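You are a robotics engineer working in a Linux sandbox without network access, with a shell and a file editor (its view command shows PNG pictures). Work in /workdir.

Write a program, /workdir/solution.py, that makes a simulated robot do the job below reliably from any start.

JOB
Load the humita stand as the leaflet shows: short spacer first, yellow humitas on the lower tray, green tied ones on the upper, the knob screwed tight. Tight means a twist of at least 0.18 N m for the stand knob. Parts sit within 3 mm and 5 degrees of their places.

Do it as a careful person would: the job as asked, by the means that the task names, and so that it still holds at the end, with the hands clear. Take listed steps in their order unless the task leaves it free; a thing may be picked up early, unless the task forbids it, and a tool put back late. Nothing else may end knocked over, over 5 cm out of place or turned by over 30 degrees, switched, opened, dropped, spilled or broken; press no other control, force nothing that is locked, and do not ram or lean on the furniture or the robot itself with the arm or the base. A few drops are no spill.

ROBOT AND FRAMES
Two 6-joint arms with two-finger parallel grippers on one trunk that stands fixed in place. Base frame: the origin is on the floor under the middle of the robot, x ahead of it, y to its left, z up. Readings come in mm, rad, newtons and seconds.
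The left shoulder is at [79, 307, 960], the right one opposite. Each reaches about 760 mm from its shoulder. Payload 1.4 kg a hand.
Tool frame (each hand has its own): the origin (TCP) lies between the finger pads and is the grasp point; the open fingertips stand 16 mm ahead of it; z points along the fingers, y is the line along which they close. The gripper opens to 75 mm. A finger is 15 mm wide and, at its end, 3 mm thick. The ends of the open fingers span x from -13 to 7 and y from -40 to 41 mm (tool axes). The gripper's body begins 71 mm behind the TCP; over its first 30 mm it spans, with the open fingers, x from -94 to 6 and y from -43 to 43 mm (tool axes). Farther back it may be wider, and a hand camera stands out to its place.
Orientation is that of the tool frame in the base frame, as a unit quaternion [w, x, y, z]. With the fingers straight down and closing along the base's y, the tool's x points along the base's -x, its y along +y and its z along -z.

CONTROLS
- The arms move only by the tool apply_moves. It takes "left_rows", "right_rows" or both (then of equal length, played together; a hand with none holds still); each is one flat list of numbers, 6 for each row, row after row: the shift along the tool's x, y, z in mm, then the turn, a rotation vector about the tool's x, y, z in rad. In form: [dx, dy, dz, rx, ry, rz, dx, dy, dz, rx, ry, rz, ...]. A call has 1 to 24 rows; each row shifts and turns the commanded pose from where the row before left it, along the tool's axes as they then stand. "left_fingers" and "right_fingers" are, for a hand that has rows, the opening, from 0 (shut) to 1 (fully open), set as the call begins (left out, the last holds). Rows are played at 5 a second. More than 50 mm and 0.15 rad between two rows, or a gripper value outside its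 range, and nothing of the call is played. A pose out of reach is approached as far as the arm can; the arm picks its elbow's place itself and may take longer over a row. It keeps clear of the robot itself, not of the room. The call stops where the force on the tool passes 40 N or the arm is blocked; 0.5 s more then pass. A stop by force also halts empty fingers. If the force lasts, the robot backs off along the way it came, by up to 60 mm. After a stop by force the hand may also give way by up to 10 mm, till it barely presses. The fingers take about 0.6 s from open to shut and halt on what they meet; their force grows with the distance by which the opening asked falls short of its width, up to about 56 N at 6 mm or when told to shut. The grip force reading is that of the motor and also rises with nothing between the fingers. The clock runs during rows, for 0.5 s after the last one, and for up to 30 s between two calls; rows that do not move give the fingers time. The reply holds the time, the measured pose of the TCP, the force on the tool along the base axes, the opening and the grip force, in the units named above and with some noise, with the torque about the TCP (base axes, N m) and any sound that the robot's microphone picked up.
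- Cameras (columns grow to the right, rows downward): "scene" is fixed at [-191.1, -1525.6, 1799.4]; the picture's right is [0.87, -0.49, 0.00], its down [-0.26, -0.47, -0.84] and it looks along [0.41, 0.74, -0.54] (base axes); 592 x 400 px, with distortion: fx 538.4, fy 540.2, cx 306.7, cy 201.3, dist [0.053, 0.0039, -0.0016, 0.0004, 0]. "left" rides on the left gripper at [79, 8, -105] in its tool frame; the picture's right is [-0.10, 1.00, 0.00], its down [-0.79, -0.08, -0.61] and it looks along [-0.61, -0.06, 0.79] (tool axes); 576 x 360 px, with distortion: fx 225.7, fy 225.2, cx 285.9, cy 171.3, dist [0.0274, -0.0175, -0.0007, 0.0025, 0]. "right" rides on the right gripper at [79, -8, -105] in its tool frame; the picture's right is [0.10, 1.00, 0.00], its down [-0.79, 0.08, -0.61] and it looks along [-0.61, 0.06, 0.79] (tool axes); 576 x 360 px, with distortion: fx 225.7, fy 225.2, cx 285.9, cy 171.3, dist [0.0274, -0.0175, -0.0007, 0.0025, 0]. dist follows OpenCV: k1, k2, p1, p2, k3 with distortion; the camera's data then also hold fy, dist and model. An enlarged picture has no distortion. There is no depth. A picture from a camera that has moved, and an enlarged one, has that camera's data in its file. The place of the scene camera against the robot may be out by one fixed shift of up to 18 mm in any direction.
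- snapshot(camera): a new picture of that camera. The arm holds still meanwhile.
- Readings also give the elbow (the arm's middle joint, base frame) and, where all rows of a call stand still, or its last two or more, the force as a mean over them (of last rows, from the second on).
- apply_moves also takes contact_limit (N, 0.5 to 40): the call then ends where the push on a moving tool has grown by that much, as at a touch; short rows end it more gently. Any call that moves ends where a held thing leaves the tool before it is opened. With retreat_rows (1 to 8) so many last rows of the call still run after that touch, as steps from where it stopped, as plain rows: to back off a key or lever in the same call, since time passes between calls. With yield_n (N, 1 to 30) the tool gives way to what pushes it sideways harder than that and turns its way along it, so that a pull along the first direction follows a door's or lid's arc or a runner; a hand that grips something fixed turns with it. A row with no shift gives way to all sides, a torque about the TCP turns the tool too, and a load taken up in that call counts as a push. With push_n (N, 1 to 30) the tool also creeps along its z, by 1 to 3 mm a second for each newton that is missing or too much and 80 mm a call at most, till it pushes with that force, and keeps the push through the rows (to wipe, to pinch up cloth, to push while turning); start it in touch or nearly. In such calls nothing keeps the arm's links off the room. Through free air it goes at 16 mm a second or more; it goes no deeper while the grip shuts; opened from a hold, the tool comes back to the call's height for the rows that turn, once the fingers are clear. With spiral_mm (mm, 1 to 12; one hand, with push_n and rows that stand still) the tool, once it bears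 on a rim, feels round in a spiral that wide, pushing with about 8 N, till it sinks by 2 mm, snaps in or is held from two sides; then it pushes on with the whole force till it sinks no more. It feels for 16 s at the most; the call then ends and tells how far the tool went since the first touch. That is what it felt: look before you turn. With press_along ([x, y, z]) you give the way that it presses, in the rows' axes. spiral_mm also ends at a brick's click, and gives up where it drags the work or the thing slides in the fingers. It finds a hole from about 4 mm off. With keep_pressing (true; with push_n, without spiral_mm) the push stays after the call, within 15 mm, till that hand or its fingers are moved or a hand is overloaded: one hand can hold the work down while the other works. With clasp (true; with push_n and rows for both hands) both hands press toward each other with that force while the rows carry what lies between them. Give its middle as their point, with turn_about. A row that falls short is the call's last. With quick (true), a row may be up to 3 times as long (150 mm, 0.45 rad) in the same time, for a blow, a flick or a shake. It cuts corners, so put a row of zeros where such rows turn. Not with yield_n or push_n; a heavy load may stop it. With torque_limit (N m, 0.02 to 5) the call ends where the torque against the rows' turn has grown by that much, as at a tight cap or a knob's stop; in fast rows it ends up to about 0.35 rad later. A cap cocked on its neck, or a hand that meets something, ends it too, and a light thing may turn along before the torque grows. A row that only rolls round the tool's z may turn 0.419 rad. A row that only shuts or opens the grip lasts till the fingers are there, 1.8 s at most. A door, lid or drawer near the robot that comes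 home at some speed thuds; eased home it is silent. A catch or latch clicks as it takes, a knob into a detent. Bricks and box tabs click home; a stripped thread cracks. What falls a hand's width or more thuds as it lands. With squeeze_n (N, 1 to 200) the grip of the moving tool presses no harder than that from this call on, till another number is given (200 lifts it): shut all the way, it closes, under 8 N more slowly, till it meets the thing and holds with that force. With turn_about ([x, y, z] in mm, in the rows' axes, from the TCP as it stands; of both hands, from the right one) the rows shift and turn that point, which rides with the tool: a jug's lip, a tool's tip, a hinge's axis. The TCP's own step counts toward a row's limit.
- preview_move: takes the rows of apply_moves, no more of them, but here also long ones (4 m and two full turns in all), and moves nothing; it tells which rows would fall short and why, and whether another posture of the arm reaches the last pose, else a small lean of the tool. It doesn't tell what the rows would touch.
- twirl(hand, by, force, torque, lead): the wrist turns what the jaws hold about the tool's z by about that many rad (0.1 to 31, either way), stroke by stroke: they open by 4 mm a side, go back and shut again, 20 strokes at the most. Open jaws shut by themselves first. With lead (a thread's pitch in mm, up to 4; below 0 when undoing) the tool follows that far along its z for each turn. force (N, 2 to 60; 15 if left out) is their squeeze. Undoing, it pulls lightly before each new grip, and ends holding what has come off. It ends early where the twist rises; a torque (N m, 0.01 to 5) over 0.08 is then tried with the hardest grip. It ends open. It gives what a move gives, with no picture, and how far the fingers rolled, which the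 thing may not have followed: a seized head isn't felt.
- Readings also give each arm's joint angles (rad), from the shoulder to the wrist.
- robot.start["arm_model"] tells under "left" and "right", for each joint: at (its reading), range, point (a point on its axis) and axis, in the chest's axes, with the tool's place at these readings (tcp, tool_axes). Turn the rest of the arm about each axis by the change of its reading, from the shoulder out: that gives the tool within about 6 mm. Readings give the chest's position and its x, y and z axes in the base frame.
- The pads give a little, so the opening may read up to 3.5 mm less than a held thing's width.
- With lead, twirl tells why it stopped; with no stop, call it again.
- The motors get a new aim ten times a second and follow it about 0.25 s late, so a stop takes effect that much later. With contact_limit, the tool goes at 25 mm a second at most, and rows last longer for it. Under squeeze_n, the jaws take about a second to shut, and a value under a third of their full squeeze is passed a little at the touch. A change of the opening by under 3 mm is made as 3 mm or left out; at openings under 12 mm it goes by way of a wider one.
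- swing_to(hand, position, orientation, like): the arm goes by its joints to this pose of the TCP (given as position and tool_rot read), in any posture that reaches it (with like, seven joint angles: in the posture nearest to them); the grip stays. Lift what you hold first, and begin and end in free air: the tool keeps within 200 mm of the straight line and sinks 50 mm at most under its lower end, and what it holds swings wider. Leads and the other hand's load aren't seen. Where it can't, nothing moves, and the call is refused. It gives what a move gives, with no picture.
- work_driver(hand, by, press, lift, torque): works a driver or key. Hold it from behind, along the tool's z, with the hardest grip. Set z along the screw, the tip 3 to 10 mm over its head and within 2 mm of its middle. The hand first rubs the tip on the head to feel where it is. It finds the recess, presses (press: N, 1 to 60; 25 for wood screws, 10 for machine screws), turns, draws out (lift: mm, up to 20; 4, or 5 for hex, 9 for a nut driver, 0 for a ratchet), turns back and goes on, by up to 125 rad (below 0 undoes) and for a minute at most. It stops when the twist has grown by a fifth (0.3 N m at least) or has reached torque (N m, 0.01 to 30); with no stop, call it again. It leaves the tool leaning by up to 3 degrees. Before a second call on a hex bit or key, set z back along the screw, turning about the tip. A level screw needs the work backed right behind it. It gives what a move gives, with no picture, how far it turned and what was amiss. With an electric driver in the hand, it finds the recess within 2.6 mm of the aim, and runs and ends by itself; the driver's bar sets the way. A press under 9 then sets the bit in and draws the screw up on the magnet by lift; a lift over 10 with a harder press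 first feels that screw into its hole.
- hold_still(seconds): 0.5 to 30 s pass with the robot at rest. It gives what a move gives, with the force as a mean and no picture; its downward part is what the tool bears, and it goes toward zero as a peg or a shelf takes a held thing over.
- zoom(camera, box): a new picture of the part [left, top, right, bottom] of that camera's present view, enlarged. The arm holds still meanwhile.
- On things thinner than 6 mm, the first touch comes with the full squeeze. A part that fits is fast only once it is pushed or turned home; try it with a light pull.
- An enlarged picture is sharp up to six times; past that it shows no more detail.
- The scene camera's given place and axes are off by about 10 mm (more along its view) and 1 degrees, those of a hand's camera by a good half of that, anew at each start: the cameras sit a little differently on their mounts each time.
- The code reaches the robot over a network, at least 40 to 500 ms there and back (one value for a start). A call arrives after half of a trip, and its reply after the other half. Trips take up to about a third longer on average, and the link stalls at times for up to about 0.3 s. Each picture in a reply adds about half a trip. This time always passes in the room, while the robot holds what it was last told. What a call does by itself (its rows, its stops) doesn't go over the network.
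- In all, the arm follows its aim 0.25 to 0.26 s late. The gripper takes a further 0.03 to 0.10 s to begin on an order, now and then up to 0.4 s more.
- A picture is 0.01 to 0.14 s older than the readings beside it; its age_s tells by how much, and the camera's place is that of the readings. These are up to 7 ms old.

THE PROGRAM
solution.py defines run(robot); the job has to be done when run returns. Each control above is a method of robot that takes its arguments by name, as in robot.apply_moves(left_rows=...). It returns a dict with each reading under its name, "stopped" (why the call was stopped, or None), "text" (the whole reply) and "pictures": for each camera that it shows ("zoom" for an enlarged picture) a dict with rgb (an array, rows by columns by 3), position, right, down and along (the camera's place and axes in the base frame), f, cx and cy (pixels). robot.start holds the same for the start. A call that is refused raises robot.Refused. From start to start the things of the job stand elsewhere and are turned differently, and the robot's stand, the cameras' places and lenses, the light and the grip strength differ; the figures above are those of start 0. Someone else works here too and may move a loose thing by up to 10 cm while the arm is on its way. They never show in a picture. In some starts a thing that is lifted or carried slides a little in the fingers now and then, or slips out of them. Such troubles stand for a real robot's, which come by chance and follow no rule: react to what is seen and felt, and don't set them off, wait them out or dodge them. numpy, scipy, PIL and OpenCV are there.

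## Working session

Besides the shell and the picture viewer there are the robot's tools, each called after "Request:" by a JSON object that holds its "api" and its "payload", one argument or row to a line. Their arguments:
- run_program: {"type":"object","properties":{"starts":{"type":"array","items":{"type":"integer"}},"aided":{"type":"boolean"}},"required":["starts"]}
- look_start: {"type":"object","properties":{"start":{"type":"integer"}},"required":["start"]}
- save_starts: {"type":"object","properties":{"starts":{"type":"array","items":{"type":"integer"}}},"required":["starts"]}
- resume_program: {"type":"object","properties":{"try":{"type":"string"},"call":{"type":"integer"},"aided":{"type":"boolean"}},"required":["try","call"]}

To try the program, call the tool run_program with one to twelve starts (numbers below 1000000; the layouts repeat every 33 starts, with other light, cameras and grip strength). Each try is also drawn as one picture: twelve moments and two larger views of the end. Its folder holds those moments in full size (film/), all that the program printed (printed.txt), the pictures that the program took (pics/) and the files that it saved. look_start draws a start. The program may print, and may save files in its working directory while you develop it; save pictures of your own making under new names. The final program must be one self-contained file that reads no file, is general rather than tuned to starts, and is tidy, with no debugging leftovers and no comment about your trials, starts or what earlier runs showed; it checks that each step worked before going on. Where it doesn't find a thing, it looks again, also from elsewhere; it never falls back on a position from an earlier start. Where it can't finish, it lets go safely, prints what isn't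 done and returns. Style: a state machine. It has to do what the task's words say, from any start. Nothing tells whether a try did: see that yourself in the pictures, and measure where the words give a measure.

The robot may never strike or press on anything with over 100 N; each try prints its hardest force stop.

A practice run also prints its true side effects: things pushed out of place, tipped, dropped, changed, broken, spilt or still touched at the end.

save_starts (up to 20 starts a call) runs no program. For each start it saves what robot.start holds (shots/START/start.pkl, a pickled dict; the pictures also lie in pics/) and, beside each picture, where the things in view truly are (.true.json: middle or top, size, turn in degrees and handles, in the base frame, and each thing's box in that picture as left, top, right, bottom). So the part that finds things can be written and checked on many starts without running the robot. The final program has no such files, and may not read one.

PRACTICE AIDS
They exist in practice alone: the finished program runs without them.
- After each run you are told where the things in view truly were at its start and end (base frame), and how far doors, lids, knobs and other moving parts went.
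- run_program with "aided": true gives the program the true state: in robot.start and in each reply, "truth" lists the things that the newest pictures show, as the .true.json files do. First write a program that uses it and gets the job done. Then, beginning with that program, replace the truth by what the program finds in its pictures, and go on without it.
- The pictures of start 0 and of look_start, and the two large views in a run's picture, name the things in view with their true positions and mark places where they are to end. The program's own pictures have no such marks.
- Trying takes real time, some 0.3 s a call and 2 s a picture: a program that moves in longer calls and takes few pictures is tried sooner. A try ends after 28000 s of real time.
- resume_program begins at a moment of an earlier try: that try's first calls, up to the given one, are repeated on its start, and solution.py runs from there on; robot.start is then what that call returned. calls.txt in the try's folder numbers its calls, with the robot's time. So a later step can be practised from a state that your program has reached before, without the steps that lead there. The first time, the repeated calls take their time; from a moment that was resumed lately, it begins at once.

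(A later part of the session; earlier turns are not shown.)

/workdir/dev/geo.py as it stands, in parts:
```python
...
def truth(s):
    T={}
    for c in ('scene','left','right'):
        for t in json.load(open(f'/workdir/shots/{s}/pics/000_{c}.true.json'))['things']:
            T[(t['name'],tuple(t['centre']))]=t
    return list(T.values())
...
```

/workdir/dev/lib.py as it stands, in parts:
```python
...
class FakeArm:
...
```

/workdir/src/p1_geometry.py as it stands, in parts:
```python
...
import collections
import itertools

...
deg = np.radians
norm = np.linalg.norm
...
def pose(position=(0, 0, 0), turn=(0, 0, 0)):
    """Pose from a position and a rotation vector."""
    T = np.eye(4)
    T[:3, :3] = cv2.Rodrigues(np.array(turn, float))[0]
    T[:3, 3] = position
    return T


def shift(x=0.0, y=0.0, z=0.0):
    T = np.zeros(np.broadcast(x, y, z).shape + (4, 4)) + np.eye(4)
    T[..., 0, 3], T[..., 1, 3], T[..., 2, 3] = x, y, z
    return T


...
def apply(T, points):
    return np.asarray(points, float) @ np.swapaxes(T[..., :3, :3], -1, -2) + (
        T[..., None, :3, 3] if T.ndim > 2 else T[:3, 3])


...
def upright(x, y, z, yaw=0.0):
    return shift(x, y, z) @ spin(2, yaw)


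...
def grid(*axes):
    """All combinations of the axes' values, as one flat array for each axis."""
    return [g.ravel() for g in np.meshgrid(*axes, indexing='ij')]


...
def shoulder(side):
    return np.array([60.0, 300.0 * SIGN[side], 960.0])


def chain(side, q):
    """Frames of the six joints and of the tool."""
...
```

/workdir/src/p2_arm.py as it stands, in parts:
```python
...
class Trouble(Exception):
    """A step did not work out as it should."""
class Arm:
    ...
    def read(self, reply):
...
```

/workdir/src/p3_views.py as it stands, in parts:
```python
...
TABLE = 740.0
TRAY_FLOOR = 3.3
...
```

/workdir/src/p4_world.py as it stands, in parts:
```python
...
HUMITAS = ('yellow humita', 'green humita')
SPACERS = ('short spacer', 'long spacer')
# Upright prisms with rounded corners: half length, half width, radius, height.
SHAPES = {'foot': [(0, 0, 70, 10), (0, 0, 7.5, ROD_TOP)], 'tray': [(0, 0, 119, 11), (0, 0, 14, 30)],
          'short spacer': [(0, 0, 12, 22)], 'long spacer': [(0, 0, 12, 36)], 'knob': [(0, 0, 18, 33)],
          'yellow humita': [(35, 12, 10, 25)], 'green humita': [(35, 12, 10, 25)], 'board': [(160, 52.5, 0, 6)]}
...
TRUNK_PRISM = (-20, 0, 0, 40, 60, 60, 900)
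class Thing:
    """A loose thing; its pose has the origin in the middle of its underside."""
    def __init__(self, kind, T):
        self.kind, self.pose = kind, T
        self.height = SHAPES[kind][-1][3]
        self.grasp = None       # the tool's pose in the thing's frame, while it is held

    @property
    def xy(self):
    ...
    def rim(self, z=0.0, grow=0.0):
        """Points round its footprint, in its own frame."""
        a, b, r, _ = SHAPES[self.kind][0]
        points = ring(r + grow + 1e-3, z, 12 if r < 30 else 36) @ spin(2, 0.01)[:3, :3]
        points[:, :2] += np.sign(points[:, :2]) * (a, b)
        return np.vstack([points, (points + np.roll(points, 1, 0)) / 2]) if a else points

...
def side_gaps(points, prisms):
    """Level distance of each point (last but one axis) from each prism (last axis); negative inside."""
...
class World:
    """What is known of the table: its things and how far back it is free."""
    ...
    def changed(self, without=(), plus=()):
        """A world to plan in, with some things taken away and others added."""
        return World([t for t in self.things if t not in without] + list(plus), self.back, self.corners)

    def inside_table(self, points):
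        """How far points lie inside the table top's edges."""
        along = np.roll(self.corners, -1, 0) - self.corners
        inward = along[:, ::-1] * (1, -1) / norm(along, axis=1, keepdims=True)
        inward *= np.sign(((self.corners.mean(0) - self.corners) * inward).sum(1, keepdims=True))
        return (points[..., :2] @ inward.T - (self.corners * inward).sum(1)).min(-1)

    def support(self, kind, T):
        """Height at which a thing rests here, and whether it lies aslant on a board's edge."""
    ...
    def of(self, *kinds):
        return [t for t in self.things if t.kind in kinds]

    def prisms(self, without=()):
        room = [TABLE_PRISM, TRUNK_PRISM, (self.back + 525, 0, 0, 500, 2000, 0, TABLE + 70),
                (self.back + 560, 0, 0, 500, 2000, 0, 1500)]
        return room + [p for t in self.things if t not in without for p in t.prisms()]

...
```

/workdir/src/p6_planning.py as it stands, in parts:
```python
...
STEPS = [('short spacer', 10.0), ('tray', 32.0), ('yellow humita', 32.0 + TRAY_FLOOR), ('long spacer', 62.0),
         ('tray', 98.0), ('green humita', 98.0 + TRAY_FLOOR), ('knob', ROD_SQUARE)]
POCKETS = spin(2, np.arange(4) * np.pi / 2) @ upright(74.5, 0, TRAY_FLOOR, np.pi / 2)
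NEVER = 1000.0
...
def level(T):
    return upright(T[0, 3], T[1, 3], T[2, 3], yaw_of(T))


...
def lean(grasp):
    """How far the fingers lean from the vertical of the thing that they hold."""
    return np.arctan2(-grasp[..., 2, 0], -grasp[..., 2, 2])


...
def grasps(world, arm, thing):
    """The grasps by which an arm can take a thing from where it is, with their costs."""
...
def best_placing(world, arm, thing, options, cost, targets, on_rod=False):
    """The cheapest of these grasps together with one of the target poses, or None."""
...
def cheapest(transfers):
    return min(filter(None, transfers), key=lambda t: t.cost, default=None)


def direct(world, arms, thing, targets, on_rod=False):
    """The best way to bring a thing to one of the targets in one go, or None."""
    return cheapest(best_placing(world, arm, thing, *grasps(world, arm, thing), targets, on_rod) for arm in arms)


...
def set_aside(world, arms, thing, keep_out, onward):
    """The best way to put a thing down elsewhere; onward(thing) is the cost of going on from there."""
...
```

```bash
cd /workdir; python - <<'E'
s=open('src/p4_world.py').read()
s=s.replace("""        self.grasp = None       # the tool's pose in the thing's frame, while it is held
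""","""        self.grasp = None       # the tool's pose in the thing's frame, while it is held
        self.fitted = False     # whether it has its place on the stand
""")
s=s.replace("""    def prisms(self, without=()):
        room""","""    def loose(self, *kinds):
        return [t for t in self.of(*kinds) if not t.fitted]

    def prisms(self, without=()):
        room""")
open('src/p4_world.py','w').write(s)
E
cat >> src/p6_planning.py <<'E'


DETOUR = 3.0        # what one more transfer is worth


class Plan:
    """Chooses each next transfer for a stand that is to be loaded at a given spot."""

    def __init__(self, world, arms, spot):
        self.world, self.arms, self.spot = world, arms, spot

    def step(self):
        """The index of the leaflet's step that is due; one past the last when all parts are on."""
        needed = collections.Counter()
        for k, (kind, _) in enumerate(STEPS):
            needed[kind] += 4 if kind in HUMITAS else 1
            if sum(t.fitted for t in self.world.of(kind)) < needed[kind]:
                return k
        return len(STEPS)

    def targets(self, kind):
        """The free places on the stand for the next thing of this kind."""
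        trays = sorted((t for t in self.world.of('tray') if t.fitted), key=lambda t: t.pose[2, 3])
        height = [z for k, z in STEPS if k == kind][len(trays) if kind == 'tray' else 0]
        if kind not in HUMITAS:
            return np.array([self.spot @ shift(z=height)])
        tier = HUMITAS.index(kind)
        tray = level(trays[tier].pose) if tier < len(trays) else self.spot @ shift(z=height - TRAY_FLOOR)
        return np.array([T for T in tray @ POCKETS
                         if all(norm(t.xy - T[:2, 3]) > 30 for t in self.world.of(kind) if t.fitted)])

    def world_for(self, kind):
        """The world with as much of the stand as will be there when such a thing is due."""
        stand = [Thing('foot', self.spot)]
        if kind not in ('short spacer', 'tray'):
            stand.append(Thing('tray', self.spot @ shift(z=112 if kind in ('green humita', 'knob') else 48)))
        return self.world.changed(self.world.of('foot') + [t for t in self.world.things if t.fitted], stand)

    def keep_out(self, kind):
        return [(*self.spot[:2, 3], 0, 0, 0, 85 if kind == 'short spacer' else 125, 0)]

    def onward(self, thing, source):
        """The cost of taking a thing from its place to the stand, when its turn has come."""
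        holds = [(arm, *grasps(self.world_for(thing.kind).changed([source]), arm, thing)) for arm in self.arms]
        costs = []
        for target in self.targets(thing.kind):
            transfer = cheapest(best_placing(World(back=self.world.back), arm, thing, options, cost, target,
                                             thing.kind not in HUMITAS) for arm, options, cost in holds)
            costs.append(transfer.cost if transfer else NEVER)
        if any(len(cost) for _, _, cost in holds) and min(costs) >= NEVER:
            return 3 * DETOUR
        return min(costs)

    def aside(self, thing, keep_out=()):
        return set_aside(self.world, self.arms, thing, self.keep_out(thing.kind) + list(keep_out),
                         lambda moved: self.onward(moved, thing))

    def in_the_way(self):
        """Things that lie where the stand will be, or that could not be taken once it is there."""
        found = []
        for thing in self.world.loose(*SPACERS, *HUMITAS, 'knob'):
            if side_gaps(apply(thing.pose, thing.rim()), self.keep_out(thing.kind)).min() < 5:
                found.append(thing)
            else:
                alone = self.world_for(thing.kind).changed(self.world.loose(*SPACERS, *HUMITAS, 'knob'))
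                now = self.world.changed(self.world.loose(*SPACERS, *HUMITAS, 'knob'))
                later, sooner = (min(grasps(w, arm, thing)[1].min(initial=NEVER) for arm in self.arms)
                                 for w in (alone, now))
                if later > sooner + 2 * DETOUR:
                    found.append(thing)
        return found

    def unblock(self, things):
        """Set aside a neighbour that keeps the hand from one of these things."""
        for thing in things:
            neighbours = [t for t in self.world.loose(*SPACERS, *HUMITAS, 'knob')
                          if t is not thing and norm(t.xy - thing.xy) < 260]
            for count in (1, 2):
                for group in itertools.combinations(neighbours, count):
                    if any(len(grasps(self.world.changed(group), arm, thing)[1]) for arm in self.arms):
                        transfer = cheapest(self.aside(t, [(*thing.xy, 0, 0, 0, 200, 0)]) for t in group)
                        if transfer:
                            return transfer
        return None

    def clearing(self):
        """The next transfer that makes room for the stand; None if there is room."""
        things = self.in_the_way()
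        for thing in sorted(things, key=lambda t: t.xy[0]):
            transfer = self.aside(thing)
            if transfer:
                return transfer
        return things and self.checked(self.unblock(things), 'room for the stand') or None

    def moving_foot(self):
        foot, = self.world.of('foot')
        return self.checked(direct(self.world, self.arms, foot, self.spot) or self.unblock([foot]), 'the foot')

    def loading(self):
        """The next transfer toward the leaflet's step that is due, and whether it ends on the stand."""
        kind = STEPS[self.step()][0]
        things, targets = self.world.loose(kind), self.targets(kind)
        if kind in HUMITAS:
            away = [min(norm(T[:3, 3] - shoulder(arm.side)) for arm in self.arms) for T in targets]
            targets = targets[np.argmax(away)]
        best = cheapest(direct(self.world, self.arms, t, targets, kind not in HUMITAS) for t in things)
        if best and best.cost < 2 * DETOUR:
            return best, True

        def onward(thing, source):
            transfer = direct(self.world.changed([source]), self.arms, thing, targets, kind not in HUMITAS)
            return transfer.cost if transfer else NEVER

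        relay = cheapest(set_aside(self.world, self.arms, t, self.keep_out(kind), lambda moved: onward(moved, t))
                         for t in things)
        if best and (not relay or best.cost < relay.cost + DETOUR):
            return best, True
        return self.checked(relay or self.unblock(things), 'the ' + kind), False

    @staticmethod
    def checked(transfer, what):
        if not transfer:
            raise Trouble('no way to reach ' + what)
        return transfer


def rehearse(world, arms, spot, limit):
    """The cost of the whole job with the stand at this spot, as far as it stays under a limit."""
    world = World([copy.copy(t) for t in world.things], world.back, world.corners)
    plan, total, placed = Plan(world, arms, spot), 0.0, False
    try:
        while total < limit and plan.step() < len(STEPS):
            transfer, fitted = plan.loading() if placed else (plan.clearing() or plan.moving_foot(), False)
            transfer.thing.pose, transfer.thing.fitted = transfer.target, fitted
            placed |= transfer.thing.kind == 'foot'
            total += transfer.cost + DETOUR
            TRACE.append((transfer, fitted))
    except Trouble as why:
        TRACE.append(str(why))
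        return NEVER - 10 * plan.step()
    return total


def stand_spots(world, arms):
    """Spots for the stand, the most promising first."""
    x, y = grid(np.arange(250, world.back, 8.0), np.arange(-640, 641, 8.0))
    xy = np.c_[x, y]
    away = np.array([norm(xy - shoulder(arm.side)[:2], axis=1) for arm in arms])
    trays = np.sort(np.array([norm(xy - t.xy, axis=1) for t in world.of('tray')]), 0)
    good = ((side_gaps(xy, [b.prisms()[0] for b in world.of('board')] + [TRUNK_PRISM]).min(1) > 76)
            & (world.inside_table(xy) > 80) & (trays[0] > 205) & (trays[1] > 255) & (away.min(0) < 600))
    xy, away = xy[good], away[:, good]
    guess = (np.maximum(0, away.min(0) - 440) ** 2 + np.maximum(0, 400 - away.min(0)) ** 2) / 900
    for thing in world.of(*SPACERS, *HUMITAS, 'knob', 'tray'):
        far = np.array([norm(thing.xy - shoulder(arm.side)[:2]) for arm in arms])[:, None]
        limits = (580, 540) if thing.kind in HUMITAS else (700, 630)
        relayed = ((far > limits[0]) | (away > limits[1])).all(0)
        blocking = (side_gaps(xy, thing.prisms()[0])[:, 0] < 130) & (thing.kind != 'tray')
        guess += (relayed | blocking) * DETOUR * (4 if thing.kind == 'tray' else 1.5)
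    while len(guess) and guess.min() < NEVER:
        k = guess.argmin()
        bearings = np.array([np.arctan2(*(xy[k] - shoulder(arm.side)[:2])[::-1]) for arm in arms])
        share = np.exp(-np.maximum(0, away[:, k] - away[:, k].min()) / 60)
        yield upright(*xy[k], TABLE, np.angle((share * np.exp(4j * bearings)).sum()) / 4 + np.pi / 4)
        guess[norm(xy - xy[k], axis=1) < 45] = NEVER


def choose_spot(world, arms):
    best, least = None, NEVER + 1
    for count, spot in enumerate(itertools.islice(stand_spots(world, arms), 12)):
        if count > 3 and least < NEVER / 2:
            break
        cost = rehearse(world, arms, spot, min(least, 400))
        if cost < least:
            best, least = spot, cost
    return best
E
sed -i 's/^import itertools/import copy\nimport itertools/' src/p1_geometry.py
cat > dev/plan.py <<'E'
exec(open('/workdir/dev/lib.py').read())
sys.path.insert(0,'/workdir/dev')
import geo
NAMES={'steamer stand foot':'foot','steamer tray':'tray','short spacer':'short spacer','long spacer':'long spacer','stand knob':'knob','cheese humita':'yellow humita','sweet humita':'green humita','cheese humita board':'board','sweet humita board':'board'}
def world_of(s):
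    W=World()
    for t in geo.truth(s):
        W.things.append(Thing(NAMES[t['name']],upright(*t['centre'][:2],max(740,t['centre'][2]-t['size'][2]/2),deg(t['yaw']))))
    for t in W.things:
        t.pose[2,3]=W.support(t.kind,t.pose)[0]
    W.back=max(t.xy[0]+SHAPES[t.kind][0][2] for t in W.things)
    B=np.mean([b.xy for b in W.of('board')],0)
    W.corners=np.array([(B[0]-92,B[1]-640),(B[0]+650,B[1]-640),(B[0]+650,B[1]+640),(B[0]-92,B[1]+640)])
    return W
arms=[FakeArm('right',None),FakeArm('left',None)]
def short(tr):
    if isinstance(tr,str): return '!'+tr
    t,f=tr
    return f"{'' if f else '~'}{t.thing.kind[:2]}{t.arm.side[0].upper()}{np.degrees(lean(t.grasp)):.0f}:{t.cost:.1f}"
if __name__=='__main__':
  for s in map(int,sys.argv[2:]):
    W=world_of(s)
    for k,spot in enumerate(itertools.islice(stand_spots(W,arms),int(sys.argv[1]))):
        TRACE=[]; t0=time.time(); c=rehearse(W,arms,spot,400)
        print(s,spot[:2,3],'r %.0f'%min(norm(spot[:2,3]-shoulder(a.side)[:2]) for a in arms),'cost %.0f'%c,'n',len(TRACE),'%.1fs'%(time.time()-t0),' '.join(map(short,TRACE)),flush=True)
E
python dev/plan.py 3 22 0 7 13
```

```text
22 [ 514. -128.] r 485 cost 45 n 14 1.3s ~foL45:0.0 shR40:0.0 trL45:0.0 yeR25:0.3 yeR25:0.3 yeR35:0.3 yeL40:0.8 loR25:0.0 trR40:0.0 grR30:0.4 grR30:0.4 grR5:0.1 grR-5:0.5 knR25:0.0
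22 [474.  40.] r 489 cost 51 n 16 8.0s ~loR25:0.3 ~knL25:0.5 ~foL45:0.1 shR40:0.0 trR40:0.0 yeL30:0.3 yeR15:0.0 yeL10:0.0 yeL5:0.1 loL30:0.0 trL40:0.0 grL35:0.5 grR20:0.1 grR40:0.5 grR10:0.2 knL25:0.0
22 [474. -32.] r 493 cost 54 n 16 8.0s ~loR25:0.3 ~knL25:0.5 ~foL45:0.0 shL40:0.0 trL40:0.0 yeR35:0.4 yeL10:0.0 yeR10:0.0 yeL10:0.1 loR25:0.0 trR40:0.0 grR40:0.6 grR30:0.3 grR5:0.1 grR55:3.4 knL30:0.0
0 [514. 408.] r 467 cost 401 n 132 331.5s ~shR40:0.4 ~shR40:0.0 ~shR40:0.0 ~shR40:0.0 ~shR40:0.0 ~shR40:0.0 ~shR40:0.0 ~shR40:0.0 ~shR40:0.0 ~shR40:0.0 ~shR40:0.0 ~shR40:0.0 ~shR40:0.0 ~shR40:0.0 ~shR40:0.0 ~shR40:0.0 ~shR40:0.0 ~shR40:0.0 ~shR40:0.0 ~shR40:0.0 ~shR40:0.0 ~shR40:0.0 ~shR40:0.0 ~shR40:0.0 ~shR40:0.0 ~shR40:0.0 ~shR40:0.0 ~shR40:0.0 ~shR40:0.0 ~shR40:0.0 ~shR40:0.0 ~shR40:0.0 ~shR40:0.0 ~shR40:0.0 ~shR40:0.0 ~shR40:0.0 ~shR40:0.0 ~shR40:0.0 ~shR40:0.0 ~shR40:0.0 ~shR40:0.0 ~shR40:0.0 ~shR40:0.0 ~shR40:0.0 ~shR40:0.0 ~shR40:0.0 ~shR40:0.0 ~shR40:0.0 ~shR40:0.0 ~shR40:0.0 ~shR40:0.0 ~shR40:0.0 ~shR40:0.0 ~shR40:0.0 ~shR40:0.0 ~shR40:0.0 ~shR40:0.0 ~shR40:0.0 ~shR40:0.0 ~shR40:0.0 ~shR40:0.0 ~shR40:0.0 ~shR40:0.0 ~shR40:0.0 ~shR40:0.0 ~shR40:0.0 ~shR40:0.0 ~shR40:0.0 ~shR40:0.0 ~shR40:0.0 ~shR40:0.0 ~shR40:0.0 ~shR40:0.0 ~shR40:0.0 ~shR40:0.0 ~shR40:0.0 ~shR40:0.0 ~shR40:0.0 ~shR40:0.0 ~shR40:0.0 ~shR40:0.0 ~shR40:0.0 ~shR40:0.0 ~shR40:0.0 ~shR40:0.0 ~shR40:0.0 ~shR40:0.0 ~shR40:0.0 ~shR40:0.0 ~shR40:0.0 ~shR40:0.0 ~shR40:0.0 ~shR40:0.0 ~shR40:0.0 ~shR40:0.0 ~shR40:0.0 ~shR40:0.0 ~shR40:0.0 ~shR40:0.0 ~shR40:0.0 ~shR40:0.0 ~shR40:0.0 ~shR40:0.0 ~shR40:0.0 ~shR40:0.0 ~shR40:0.0 ~shR40:0.0 ~shR40:0.0 ~shR40:0.0 ~shR40:0.0 ~shR40:0.0 ~shR40:0.0 ~shR40:0.0 ~shR40:0.0 ~shR40:0.0 ~shR40:0.0 ~shR40:0.0 ~shR40:0.0 ~shR40:0.0 ~shR40:0.0 ~shR40:0.0 ~shR40:0.0 ~shR40:0.0 ~shR40:0.0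 ~shR40:0.0 ~shR40:0.0 ~shR40:0.0 ~shR40:0.0 ~shR40:0.0 ~shR40:0.0 ~shR40:0.0 ~shR40:0.0
0 [ 466. -160.] r 429 cost 63 n 19 5.6s ~grR10:0.6 ~yeL15:0.9 ~grR25:0.4 ~loR25:0.4 ~knR30:0.4 ~foR70:0.7 shR40:0.0 trL45:0.0 yeR25:0.3 yeL30:0.3 yeL50:0.7 yeL35:0.5 loR25:0.0 trR50:0.4 grR15:0.1 grR15:0.1 grR10:0.1 grR25:0.1 knR35:0.1
Still running in the background as job /tmp/bash_jobs.1000/5e49a0313507 (pid 3123).
```

```bash
kill -- -$(cat /tmp/bash_jobs.1000/5e49a0313507/pid) 2>/dev/null; cd /workdir; cut -c1-330 /tmp/bash_jobs.1000/5e49a0313507/stdout | tail -8; ls src; grep -n "def \|^class " src/p6_planning.py
```

```text
0 [ 466. -160.] r 429 cost 63 n 19 5.6s ~grR10:0.6 ~yeL15:0.9 ~grR25:0.4 ~loR25:0.4 ~knR30:0.4 ~foR70:0.7 shR40:0.0 trL45:0.0 yeR25:0.3 yeL30:0.3 yeL50:0.7 yeL35:0.5 loR25:0.0 trR50:0.4 grR15:0.1 grR15:0.1 grR10:0.1 grR25:0.1 knR35:0.1
0 [546. 376.] r 492 cost 401 n 132 327.6s ~shR40:0.4 ~shR40:0.0 ~shR40:0.0 ~shR40:0.0 ~shR40:0.0 ~shR40:0.0 ~shR40:0.0 ~shR40:0.0 ~shR40:0.0 ~shR40:0.0 ~shR40:0.0 ~shR40:0.0 ~shR40:0.0 ~shR40:0.0 ~shR40:0.0 ~shR40:0.0 ~shR40:0.0 ~shR40:0.0 ~shR40:0.0 ~shR40:0.0 ~shR40:0.0 ~shR40:0.0 ~shR40:0.0 ~shR40:0.0 ~shR40:0.0 ~shR40:0.0 ~s
7 [450.  24.] r 478 cost 67 n 20 6.3s ~grR15:0.5 ~shR40:0.3 ~yeL15:0.7 ~knL30:0.4 ~yeL30:1.4 ~grR45:1.3 ~foL75:0.7 shR40:0.0 trR40:0.0 yeL25:0.2 yeL20:0.1 yeL10:0.0 yeL5:0.1 loR45:0.2 trL45:0.0 grR50:0.9 grR15:0.0 grR35:0.4 grR5:0.1 knL25:0.0
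7 [450. 504.] r 440 cost 76 n 20 3.9s ~yeL25:1.8 ~foL70:0.8 shL40:0.0 trL45:0.0 yeL10:0.1 yeL10:0.1 yeL25:0.1 yeL30:0.7 ~loR45:0.8 loL25:0.0 ~trR50:5.7 trL55:2.3 grL25:0.2 ~grR10:0.5 grL25:0.2 ~grR5:0.9 grL25:0.1 ~grR45:1.2 grL20:0.1 knL30:0.0
7 [450. 552.] r 464 cost 74 n 20 3.9s ~yeL10:0.4 ~foL70:0.8 shL40:0.0 trL45:0.0 yeL20:0.1 yeL20:0.1 yeL10:0.1 yeL30:0.7 ~loR45:0.8 loL25:0.0 ~trR50:5.7 trL55:2.3 grL25:0.2 ~grR10:0.5 grL25:0.2 ~grR5:0.9 grL25:0.1 ~grR45:1.2 grL20:0.1 knL30:0.0
13 [ 506. -136.] r 475 cost 970 n 11 2.3s ~yeL25:1.3 ~grR25:1.0 ~knR25:0.2 ~foR55:0.2 shR45:0.2 trR55:2.5 yeR45:1.1 yeL35:0.3 yeL50:0.8 yeL40:0.7 !no way to reach the long spacer
13 [506. -88.] r 494 cost 970 n 10 1.6s ~yeL25:1.2 ~knR25:0.4 ~foR55:0.2 shR45:0.2 trR55:2.5 yeR45:1.1 yeL25:0.2 yeL45:0.6 yeL25:0.2 !no way to reach the long spacer
13 [ 554. -136.] r 521 cost 970 n 11 1.7s ~yeR25:1.3 ~knR25:0.4 ~foR55:0.2 shR50:0.7 trR55:2.5 yeR40:0.5 yeL45:0.5 yeR45:1.0 ~yeL15:0.5 yeR25:0.1 !no way to reach the long spacer
p1_geometry.py
p2_arm.py
p3_views.py
p4_world.py
p5_seeing.py
p6_planning.py
20:def level(T):
24:def turns(kind):
30:def lean(grasp):
35:def over_rod(seat):
40:def release_pose(kind, seat, grasp):
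48:def reach_cost(arm, T):
58:def crowding_cost(world, arm, T, opening):
69:def openings(kind):
74:def grasps(world, arm, thing):
93:def best_placing(world, arm, thing, options, cost, targets, on_rod=False):
119:def cheapest(transfers):
123:def direct(world, arms, thing, targets, on_rod=False):
128:def free_places(world, thing, keep_out):
146:def set_aside(world, arms, thing, keep_out, onward):
173:class Plan:
176:    def __init__(self, world, arms, spot):
179:    def step(self):
188:    def targets(self, kind):
199:    def world_for(self, kind):
206:    def keep_out(self, kind):
209:    def onward(self, thing, source):
221:    def aside(self, thing, keep_out=()):
225:    def in_the_way(self):
240:    def unblock(self, things):
253:    def clearing(self):
262:    def moving_foot(self):
266:    def loading(self):
277:        def onward(thing, source):
288:    def checked(transfer, what):
294:def rehearse(world, arms, spot, limit):
311:def stand_spots(world, arms):
335:def choose_spot(world, arms):
```

```bash
cd /workdir; python - <<'E'
s=open('src/p6_planning.py').read()
a=s.index("    def unblock(self, things):"); b=s.index("def stand_spots(")
s=s[:a]+'''    def within_reach(self, thing, without=()):
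        return any(len(grasps(self.world.changed(without), arm, thing)[1]) for arm in self.arms)

    def unblock(self, things):
        """Set aside a neighbour that keeps the hand from one of these things."""
        for thing in things:
            neighbours = [t for t in self.world.loose(*SMALL) if t is not thing and norm(t.xy - thing.xy) < 260]
            if self.within_reach(thing) or not self.within_reach(thing, neighbours):
                continue
            for group in itertools.chain(*(itertools.combinations(neighbours, count) for count in (1, 2))):
                if self.within_reach(thing, group):
                    transfer = cheapest(self.aside(t, [(*thing.xy, 0, 0, 0, 200, 0)]) for t in group)
                    if transfer:
                        return transfer
        raise Trouble('no way to move the ' + things[0].kind)

    def bring(self, things, targets):
        """The next transfer that brings one of these things to a target, and whether it gets there."""
        kind = things[0].kind
        on_rod = kind not in HUMITAS + ('foot',)
        best = cheapest(direct(self.world, self.arms, t, targets, on_rod) for t in things)
        if best and best.cost < 2 * DETOUR:
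            return best, True

        def onward(thing, source):
            transfer = direct(self.world.changed([source]), self.arms, thing, targets, on_rod)
            return transfer.cost if transfer else NEVER

        relay = cheapest(set_aside(self.world, self.arms, t, self.keep_out(kind), lambda moved: onward(moved, t))
                         for t in things)
        if best and (not relay or best.cost < relay.cost + DETOUR):
            return best, True
        return relay or self.unblock(things), False

    def placing_foot(self):
        """The next transfer toward having the foot at its spot, and whether it is that last one."""
        things = sorted(self.in_the_way(), key=lambda t: t.xy[0])
        if not things:
            return self.bring(self.world.of('foot'), self.spot)
        return next(filter(None, map(self.aside, things)), None) or self.unblock(things), False

    def loading(self):
        """The next transfer toward the leaflet's step that is due, and whether it ends on the stand."""
        kind = STEPS[self.step()][0]
        targets = self.targets(kind)
        away = [min(norm(T[:3, 3] - shoulder(arm.side)) for arm in self.arms) for T in targets]
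        return self.bring(self.world.loose(kind), targets[np.argmax(away)])


def rehearse(world, arms, spot, limit):
    """The cost of the whole job with the stand at this spot, as far as it stays under a limit."""
    world = World([copy.copy(t) for t in world.things], world.back, world.corners)
    plan, total = Plan(world, arms, spot), 0.0
    try:
        while total < limit and plan.step() < len(STEPS):
            transfer, arrives = plan.placing_foot() if world.loose('foot') else plan.loading()
            transfer.thing.pose, transfer.thing.fitted = transfer.target, arrives
            total += transfer.cost + DETOUR
            TRACE.append((transfer, arrives))
    except Trouble as why:
        TRACE.append(str(why))
    return total if plan.step() == len(STEPS) else NEVER - plan.step()


'''+s[b:]
s=s.replace("self.world.loose(*SPACERS, *HUMITAS, 'knob')","self.world.loose(*SMALL)").replace("world.of(*SPACERS, *HUMITAS, 'knob', 'tray')","world.of(*SMALL, 'tray')")
s=s.replace("85 if kind == 'short spacer' else 125","85 if kind in ('short spacer', 'foot') else 125").replace("min(least, 400)","min(least, 130)")
open('src/p6_planning.py','w').write(s)
s=open('src/p4_world.py').read()
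s=s.replace("SPACERS = ('short spacer', 'long spacer')\n","SPACERS = ('short spacer', 'long spacer')\nSMALL = HUMITAS + SPACERS + ('knob',)\n")
open('src/p4_world.py','w').write(s)
E
sed -i 's/rehearse(W,arms,spot,400)/rehearse(W,arms,spot,130)/' dev/plan.py
export OMP_NUM_THREADS=1 OPENBLAS_NUM_THREADS=1; (timeout 500 python dev/plan.py 3 $(seq 0 16) > dev/pl1.txt 2>&1 &  timeout 500 python dev/plan.py 3 $(seq 17 32) > dev/pl2.txt 2>&1; wait); cat dev/pl1.txt dev/pl2.txt | python -c "
import sys,re
for l in sys.stdin:
    m=re.match(r'(.*?s) (.*)',l[l.index(' n '):]) if ' n ' in l else None
    if not m: print(l.rstrip()); continue
    big=[w for w in m.group(2).split() if ':' in w and float(w.split(':')[1])>2]
    print(l[:l.index(' n ')],m.group(1),' '.join(big),l[l.index('!'):].strip() if '!' in l else '')
"
```

```text
0 [514. 408.] r 467 cost 83  n 20 3.8s ~foR75:3.1 loL55:3.5 ~trR50:6.5 trL55:3.6 
0 [ 466. -160.] r 429 cost 63  n 19 6.6s  
0 [546. 376.] r 492 cost 83  n 20 3.6s ~foR75:3.1 loL55:3.5 ~trR50:6.5 trL55:3.6 
1 [466. -80.] r 462 cost 54  n 17 6.1s  
1 [ 346. -600.] r 414 cost 53  n 17 3.0s  
1 [ 370. -560.] r 405 cost 55  n 17 4.0s  
2 [490. -24.] r 511 cost 53  n 16 5.2s  
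2 [474.  32.] r 493 cost 58  n 18 10.1s  
2 [434.   8.] r 474 cost 54  n 17 5.2s  
3 [402. -16.] r 445 cost 53  n 17 5.8s  
3 [450. -16.] r 482 cost 54  n 17 5.6s  
3 [506.   0.] r 538 cost 60  n 16 7.1s yeL55:2.4 grR55:7.1 
4 [ 450. -600.] r 492 cost 994  n 18 3.2s  !no way to move the knob
4 [450. 472.] r 426 cost 994  n 18 2.4s grL50:2.2 !no way to move the knob
4 [ 450. -536.] r 456 cost 994  n 19 3.5s  !no way to move the knob
5 [458. -64.] r 463 cost 56  n 17 5.8s  
5 [458. 472.] r 434 cost 68  n 20 4.4s ~foR65:2.3 
5 [506. 448.] r 470 cost 69  n 20 4.8s ~foR65:2.3 
6 [402.  -8.] r 450 cost 54  n 17 4.3s  
6 [450.  -8.] r 487 cost 55  n 17 4.0s  
6 [498.   8.] r 526 cost 57  n 17 4.3s  
7 [450.  24.] r 478 cost 67  n 20 7.4s  
7 [450. 504.] r 440 cost 76  n 20 5.2s ~trR50:5.7 trL55:2.3 
7 [450. 552.] r 464 cost 74  n 20 4.7s ~trR50:5.7 trL55:2.3 
8 [450. 392.] r 401 cost 996  n 11 2.5s  !no way to move the tray
8 [498. 384.] r 446 cost 996  n 11 2.5s  !no way to move the tray
8 [546. 376.] r 492 cost 996  n 11 2.5s  !no way to move the tray
9 [ 466. -152.] r 432 cost 55  n 17 9.3s  
9 [ 370. -136.] r 351 cost 57  n 18 8.9s  
9 [ 362. -632.] r 449 cost 53  n 16 2.4s trR55:2.7 
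10 [442.  64.] r 449 cost 50  n 16 5.3s  
10 [474.  32.] r 493 cost 51  n 16 5.5s  
10 [498. 152.] r 462 cost 52  n 16 3.6s  
11 [434. -40.] r 455 cost 51  n 16 3.3s  
11 [482. -32.] r 500 cost 51  n 16 3.5s  
11 [426.  56.] r 440 cost 54  n 17 9.0s  
12 [482. -32.] r 500 cost 44  n 14 1.0s  
12 [418.  -8.] r 462 cost 47  n 15 2.1s  
12 [442.  32.] r 467 cost 46  n 15 2.2s  
13 [ 506. -136.] r 475 cost 997  n 11 2.8s trR55:2.5 !no way to move the long spacer
13 [506. -88.] r 494 cost 997  n 10 1.9s trR55:2.5 !no way to move the long spacer
13 [ 554. -136.] r 521 cost 997  n 11 2.1s trR55:2.5 !no way to move the long spacer
14 [ 522. -120.] r 496 cost 46  n 14 1.1s  
14 [482. -32.] r 500 cost 55  n 17 6.1s  
14 [354.   8.] r 414 cost 57  n 18 7.6s  
15 [450.  24.] r 478 cost 58  n 18 6.3s  
15 [450. 504.] r 440 cost 66  n 18 2.3s ~trR45:4.1 trL55:2.5 
15 [450. 552.] r 464 cost 66  n 18 2.3s ~trR45:4.1 trL55:2.5 
16 [ 402. -112.] r 390 cost 55  n 17 5.1s  
16 [362. -80.] r 374 cost 54  n 17 5.4s  
16 [410. -64.] r 422 cost 61  n 19 8.1s  
17 [546. -96.] r 527 cost 54  n 15 1.7s grR45:2.8 
17 [ 498. -152.] r 462 cost 61  n 18 8.9s  
17 [ 442. -160.] r 407 cost 62  n 19 8.6s ~grR10:2.1 
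18 [402. -72.] r 411 cost 54  n 17 5.3s  
18 [450. -72.] r 452 cost 56  n 17 5.1s yeR35:2.9 
18 [522. -64.] r 519 cost 54  n 16 5.0s  
19 [ 458. -160.] r 422 cost 59  n 18 7.6s  
19 [ 498. -136.] r 468 cost 62  n 18 7.0s ~grR30:2.1 
19 [ 458. -640.] r 523 cost 996  n 12 2.2s  !no way to move the tray
20 [402.  48.] r 425 cost 55  n 17 4.8s  
20 [450.  48.] r 464 cost 60  n 18 7.7s grR55:2.4 
20 [402. 592.] r 450 cost 59  n 17 2.5s ~trR55:4.0 
21 [498.   8.] r 526 cost 50  n 15 2.0s  
21 [ 482. -104.] r 465 cost 50  n 16 5.5s  
21 [378. -96.] r 378 cost 56  n 18 10.0s  
22 [ 514. -128.] r 485 cost 45  n 14 1.3s  
22 [474.  40.] r 489 cost 51  n 16 8.1s  
22 [474. -32.] r 493 cost 54  n 16 7.9s grR55:3.4 
23 [394. -24.] r 433 cost 54  n 17 5.0s  
23 [442. -24.] r 471 cost 58  n 18 8.0s  
23 [490. -24.] r 511 cost 56  n 17 5.1s  
24 [ 506. -104.] r 487 cost 59  n 17 3.3s  
24 [506. 376.] r 452 cost 996  n 11 1.3s ~foR70:5.5 foL75:4.6 !no way to move the tray
24 [506. 424.] r 463 cost 996  n 11 1.3s ~foR70:5.5 foL75:4.6 !no way to move the tray
25 [410. -64.] r 422 cost 56  n 18 9.6s  
25 [458. -64.] r 463 cost 54  n 17 7.0s  
25 [474. -16.] r 502 cost 62  n 19 11.5s  
26 [ 442. -632.] r 506 cost 55  n 17 2.1s  
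26 [ 546. -144.] r 510 cost 65  n 19 7.2s  
26 [450. 392.] r 401 cost 75  n 21 5.9s foL70:5.3 
27 [ 458. -256.] r 400 cost 51  n 16 2.0s  
27 [ 474. -208.] r 424 cost 53  n 16 1.9s knR40:3.1 
27 [ 482. -160.] r 445 cost 50  n 16 2.1s  
28 [402. -16.] r 445 cost 60  n 19 9.5s  
28 [450. -16.] r 482 cost 58  n 18 8.7s  
28 [506.   0.] r 538 cost 64  n 17 10.3s yeL55:3.1 grR55:7.1 
29 [402.  56.] r 420 cost 54  n 17 3.8s  
29 [410. 104.] r 401 cost 55  n 17 4.9s  
29 [458. 104.] r 444 cost 52  n 16 3.7s  
30 [ 458. -128.] r 434 cost 59  n 18 6.5s  
30 [ 458. -608.] r 503 cost 58  n 17 2.0s  
30 [490. -96.] r 476 cost 59  n 18 7.0s  
31 [362.   0.] r 426 cost 50  n 16 1.8s  
31 [410.   8.] r 456 cost 51  n 16 1.7s  
31 [458.  16.] r 489 cost 53  n 16 1.8s  
32 [410.  -8.] r 456 cost 46  n 15 4.0s  
32 [442.  24.] r 471 cost 47  n 15 4.2s  
32 [458. -24.] r 484 cost 48  n 15 4.4s  
```

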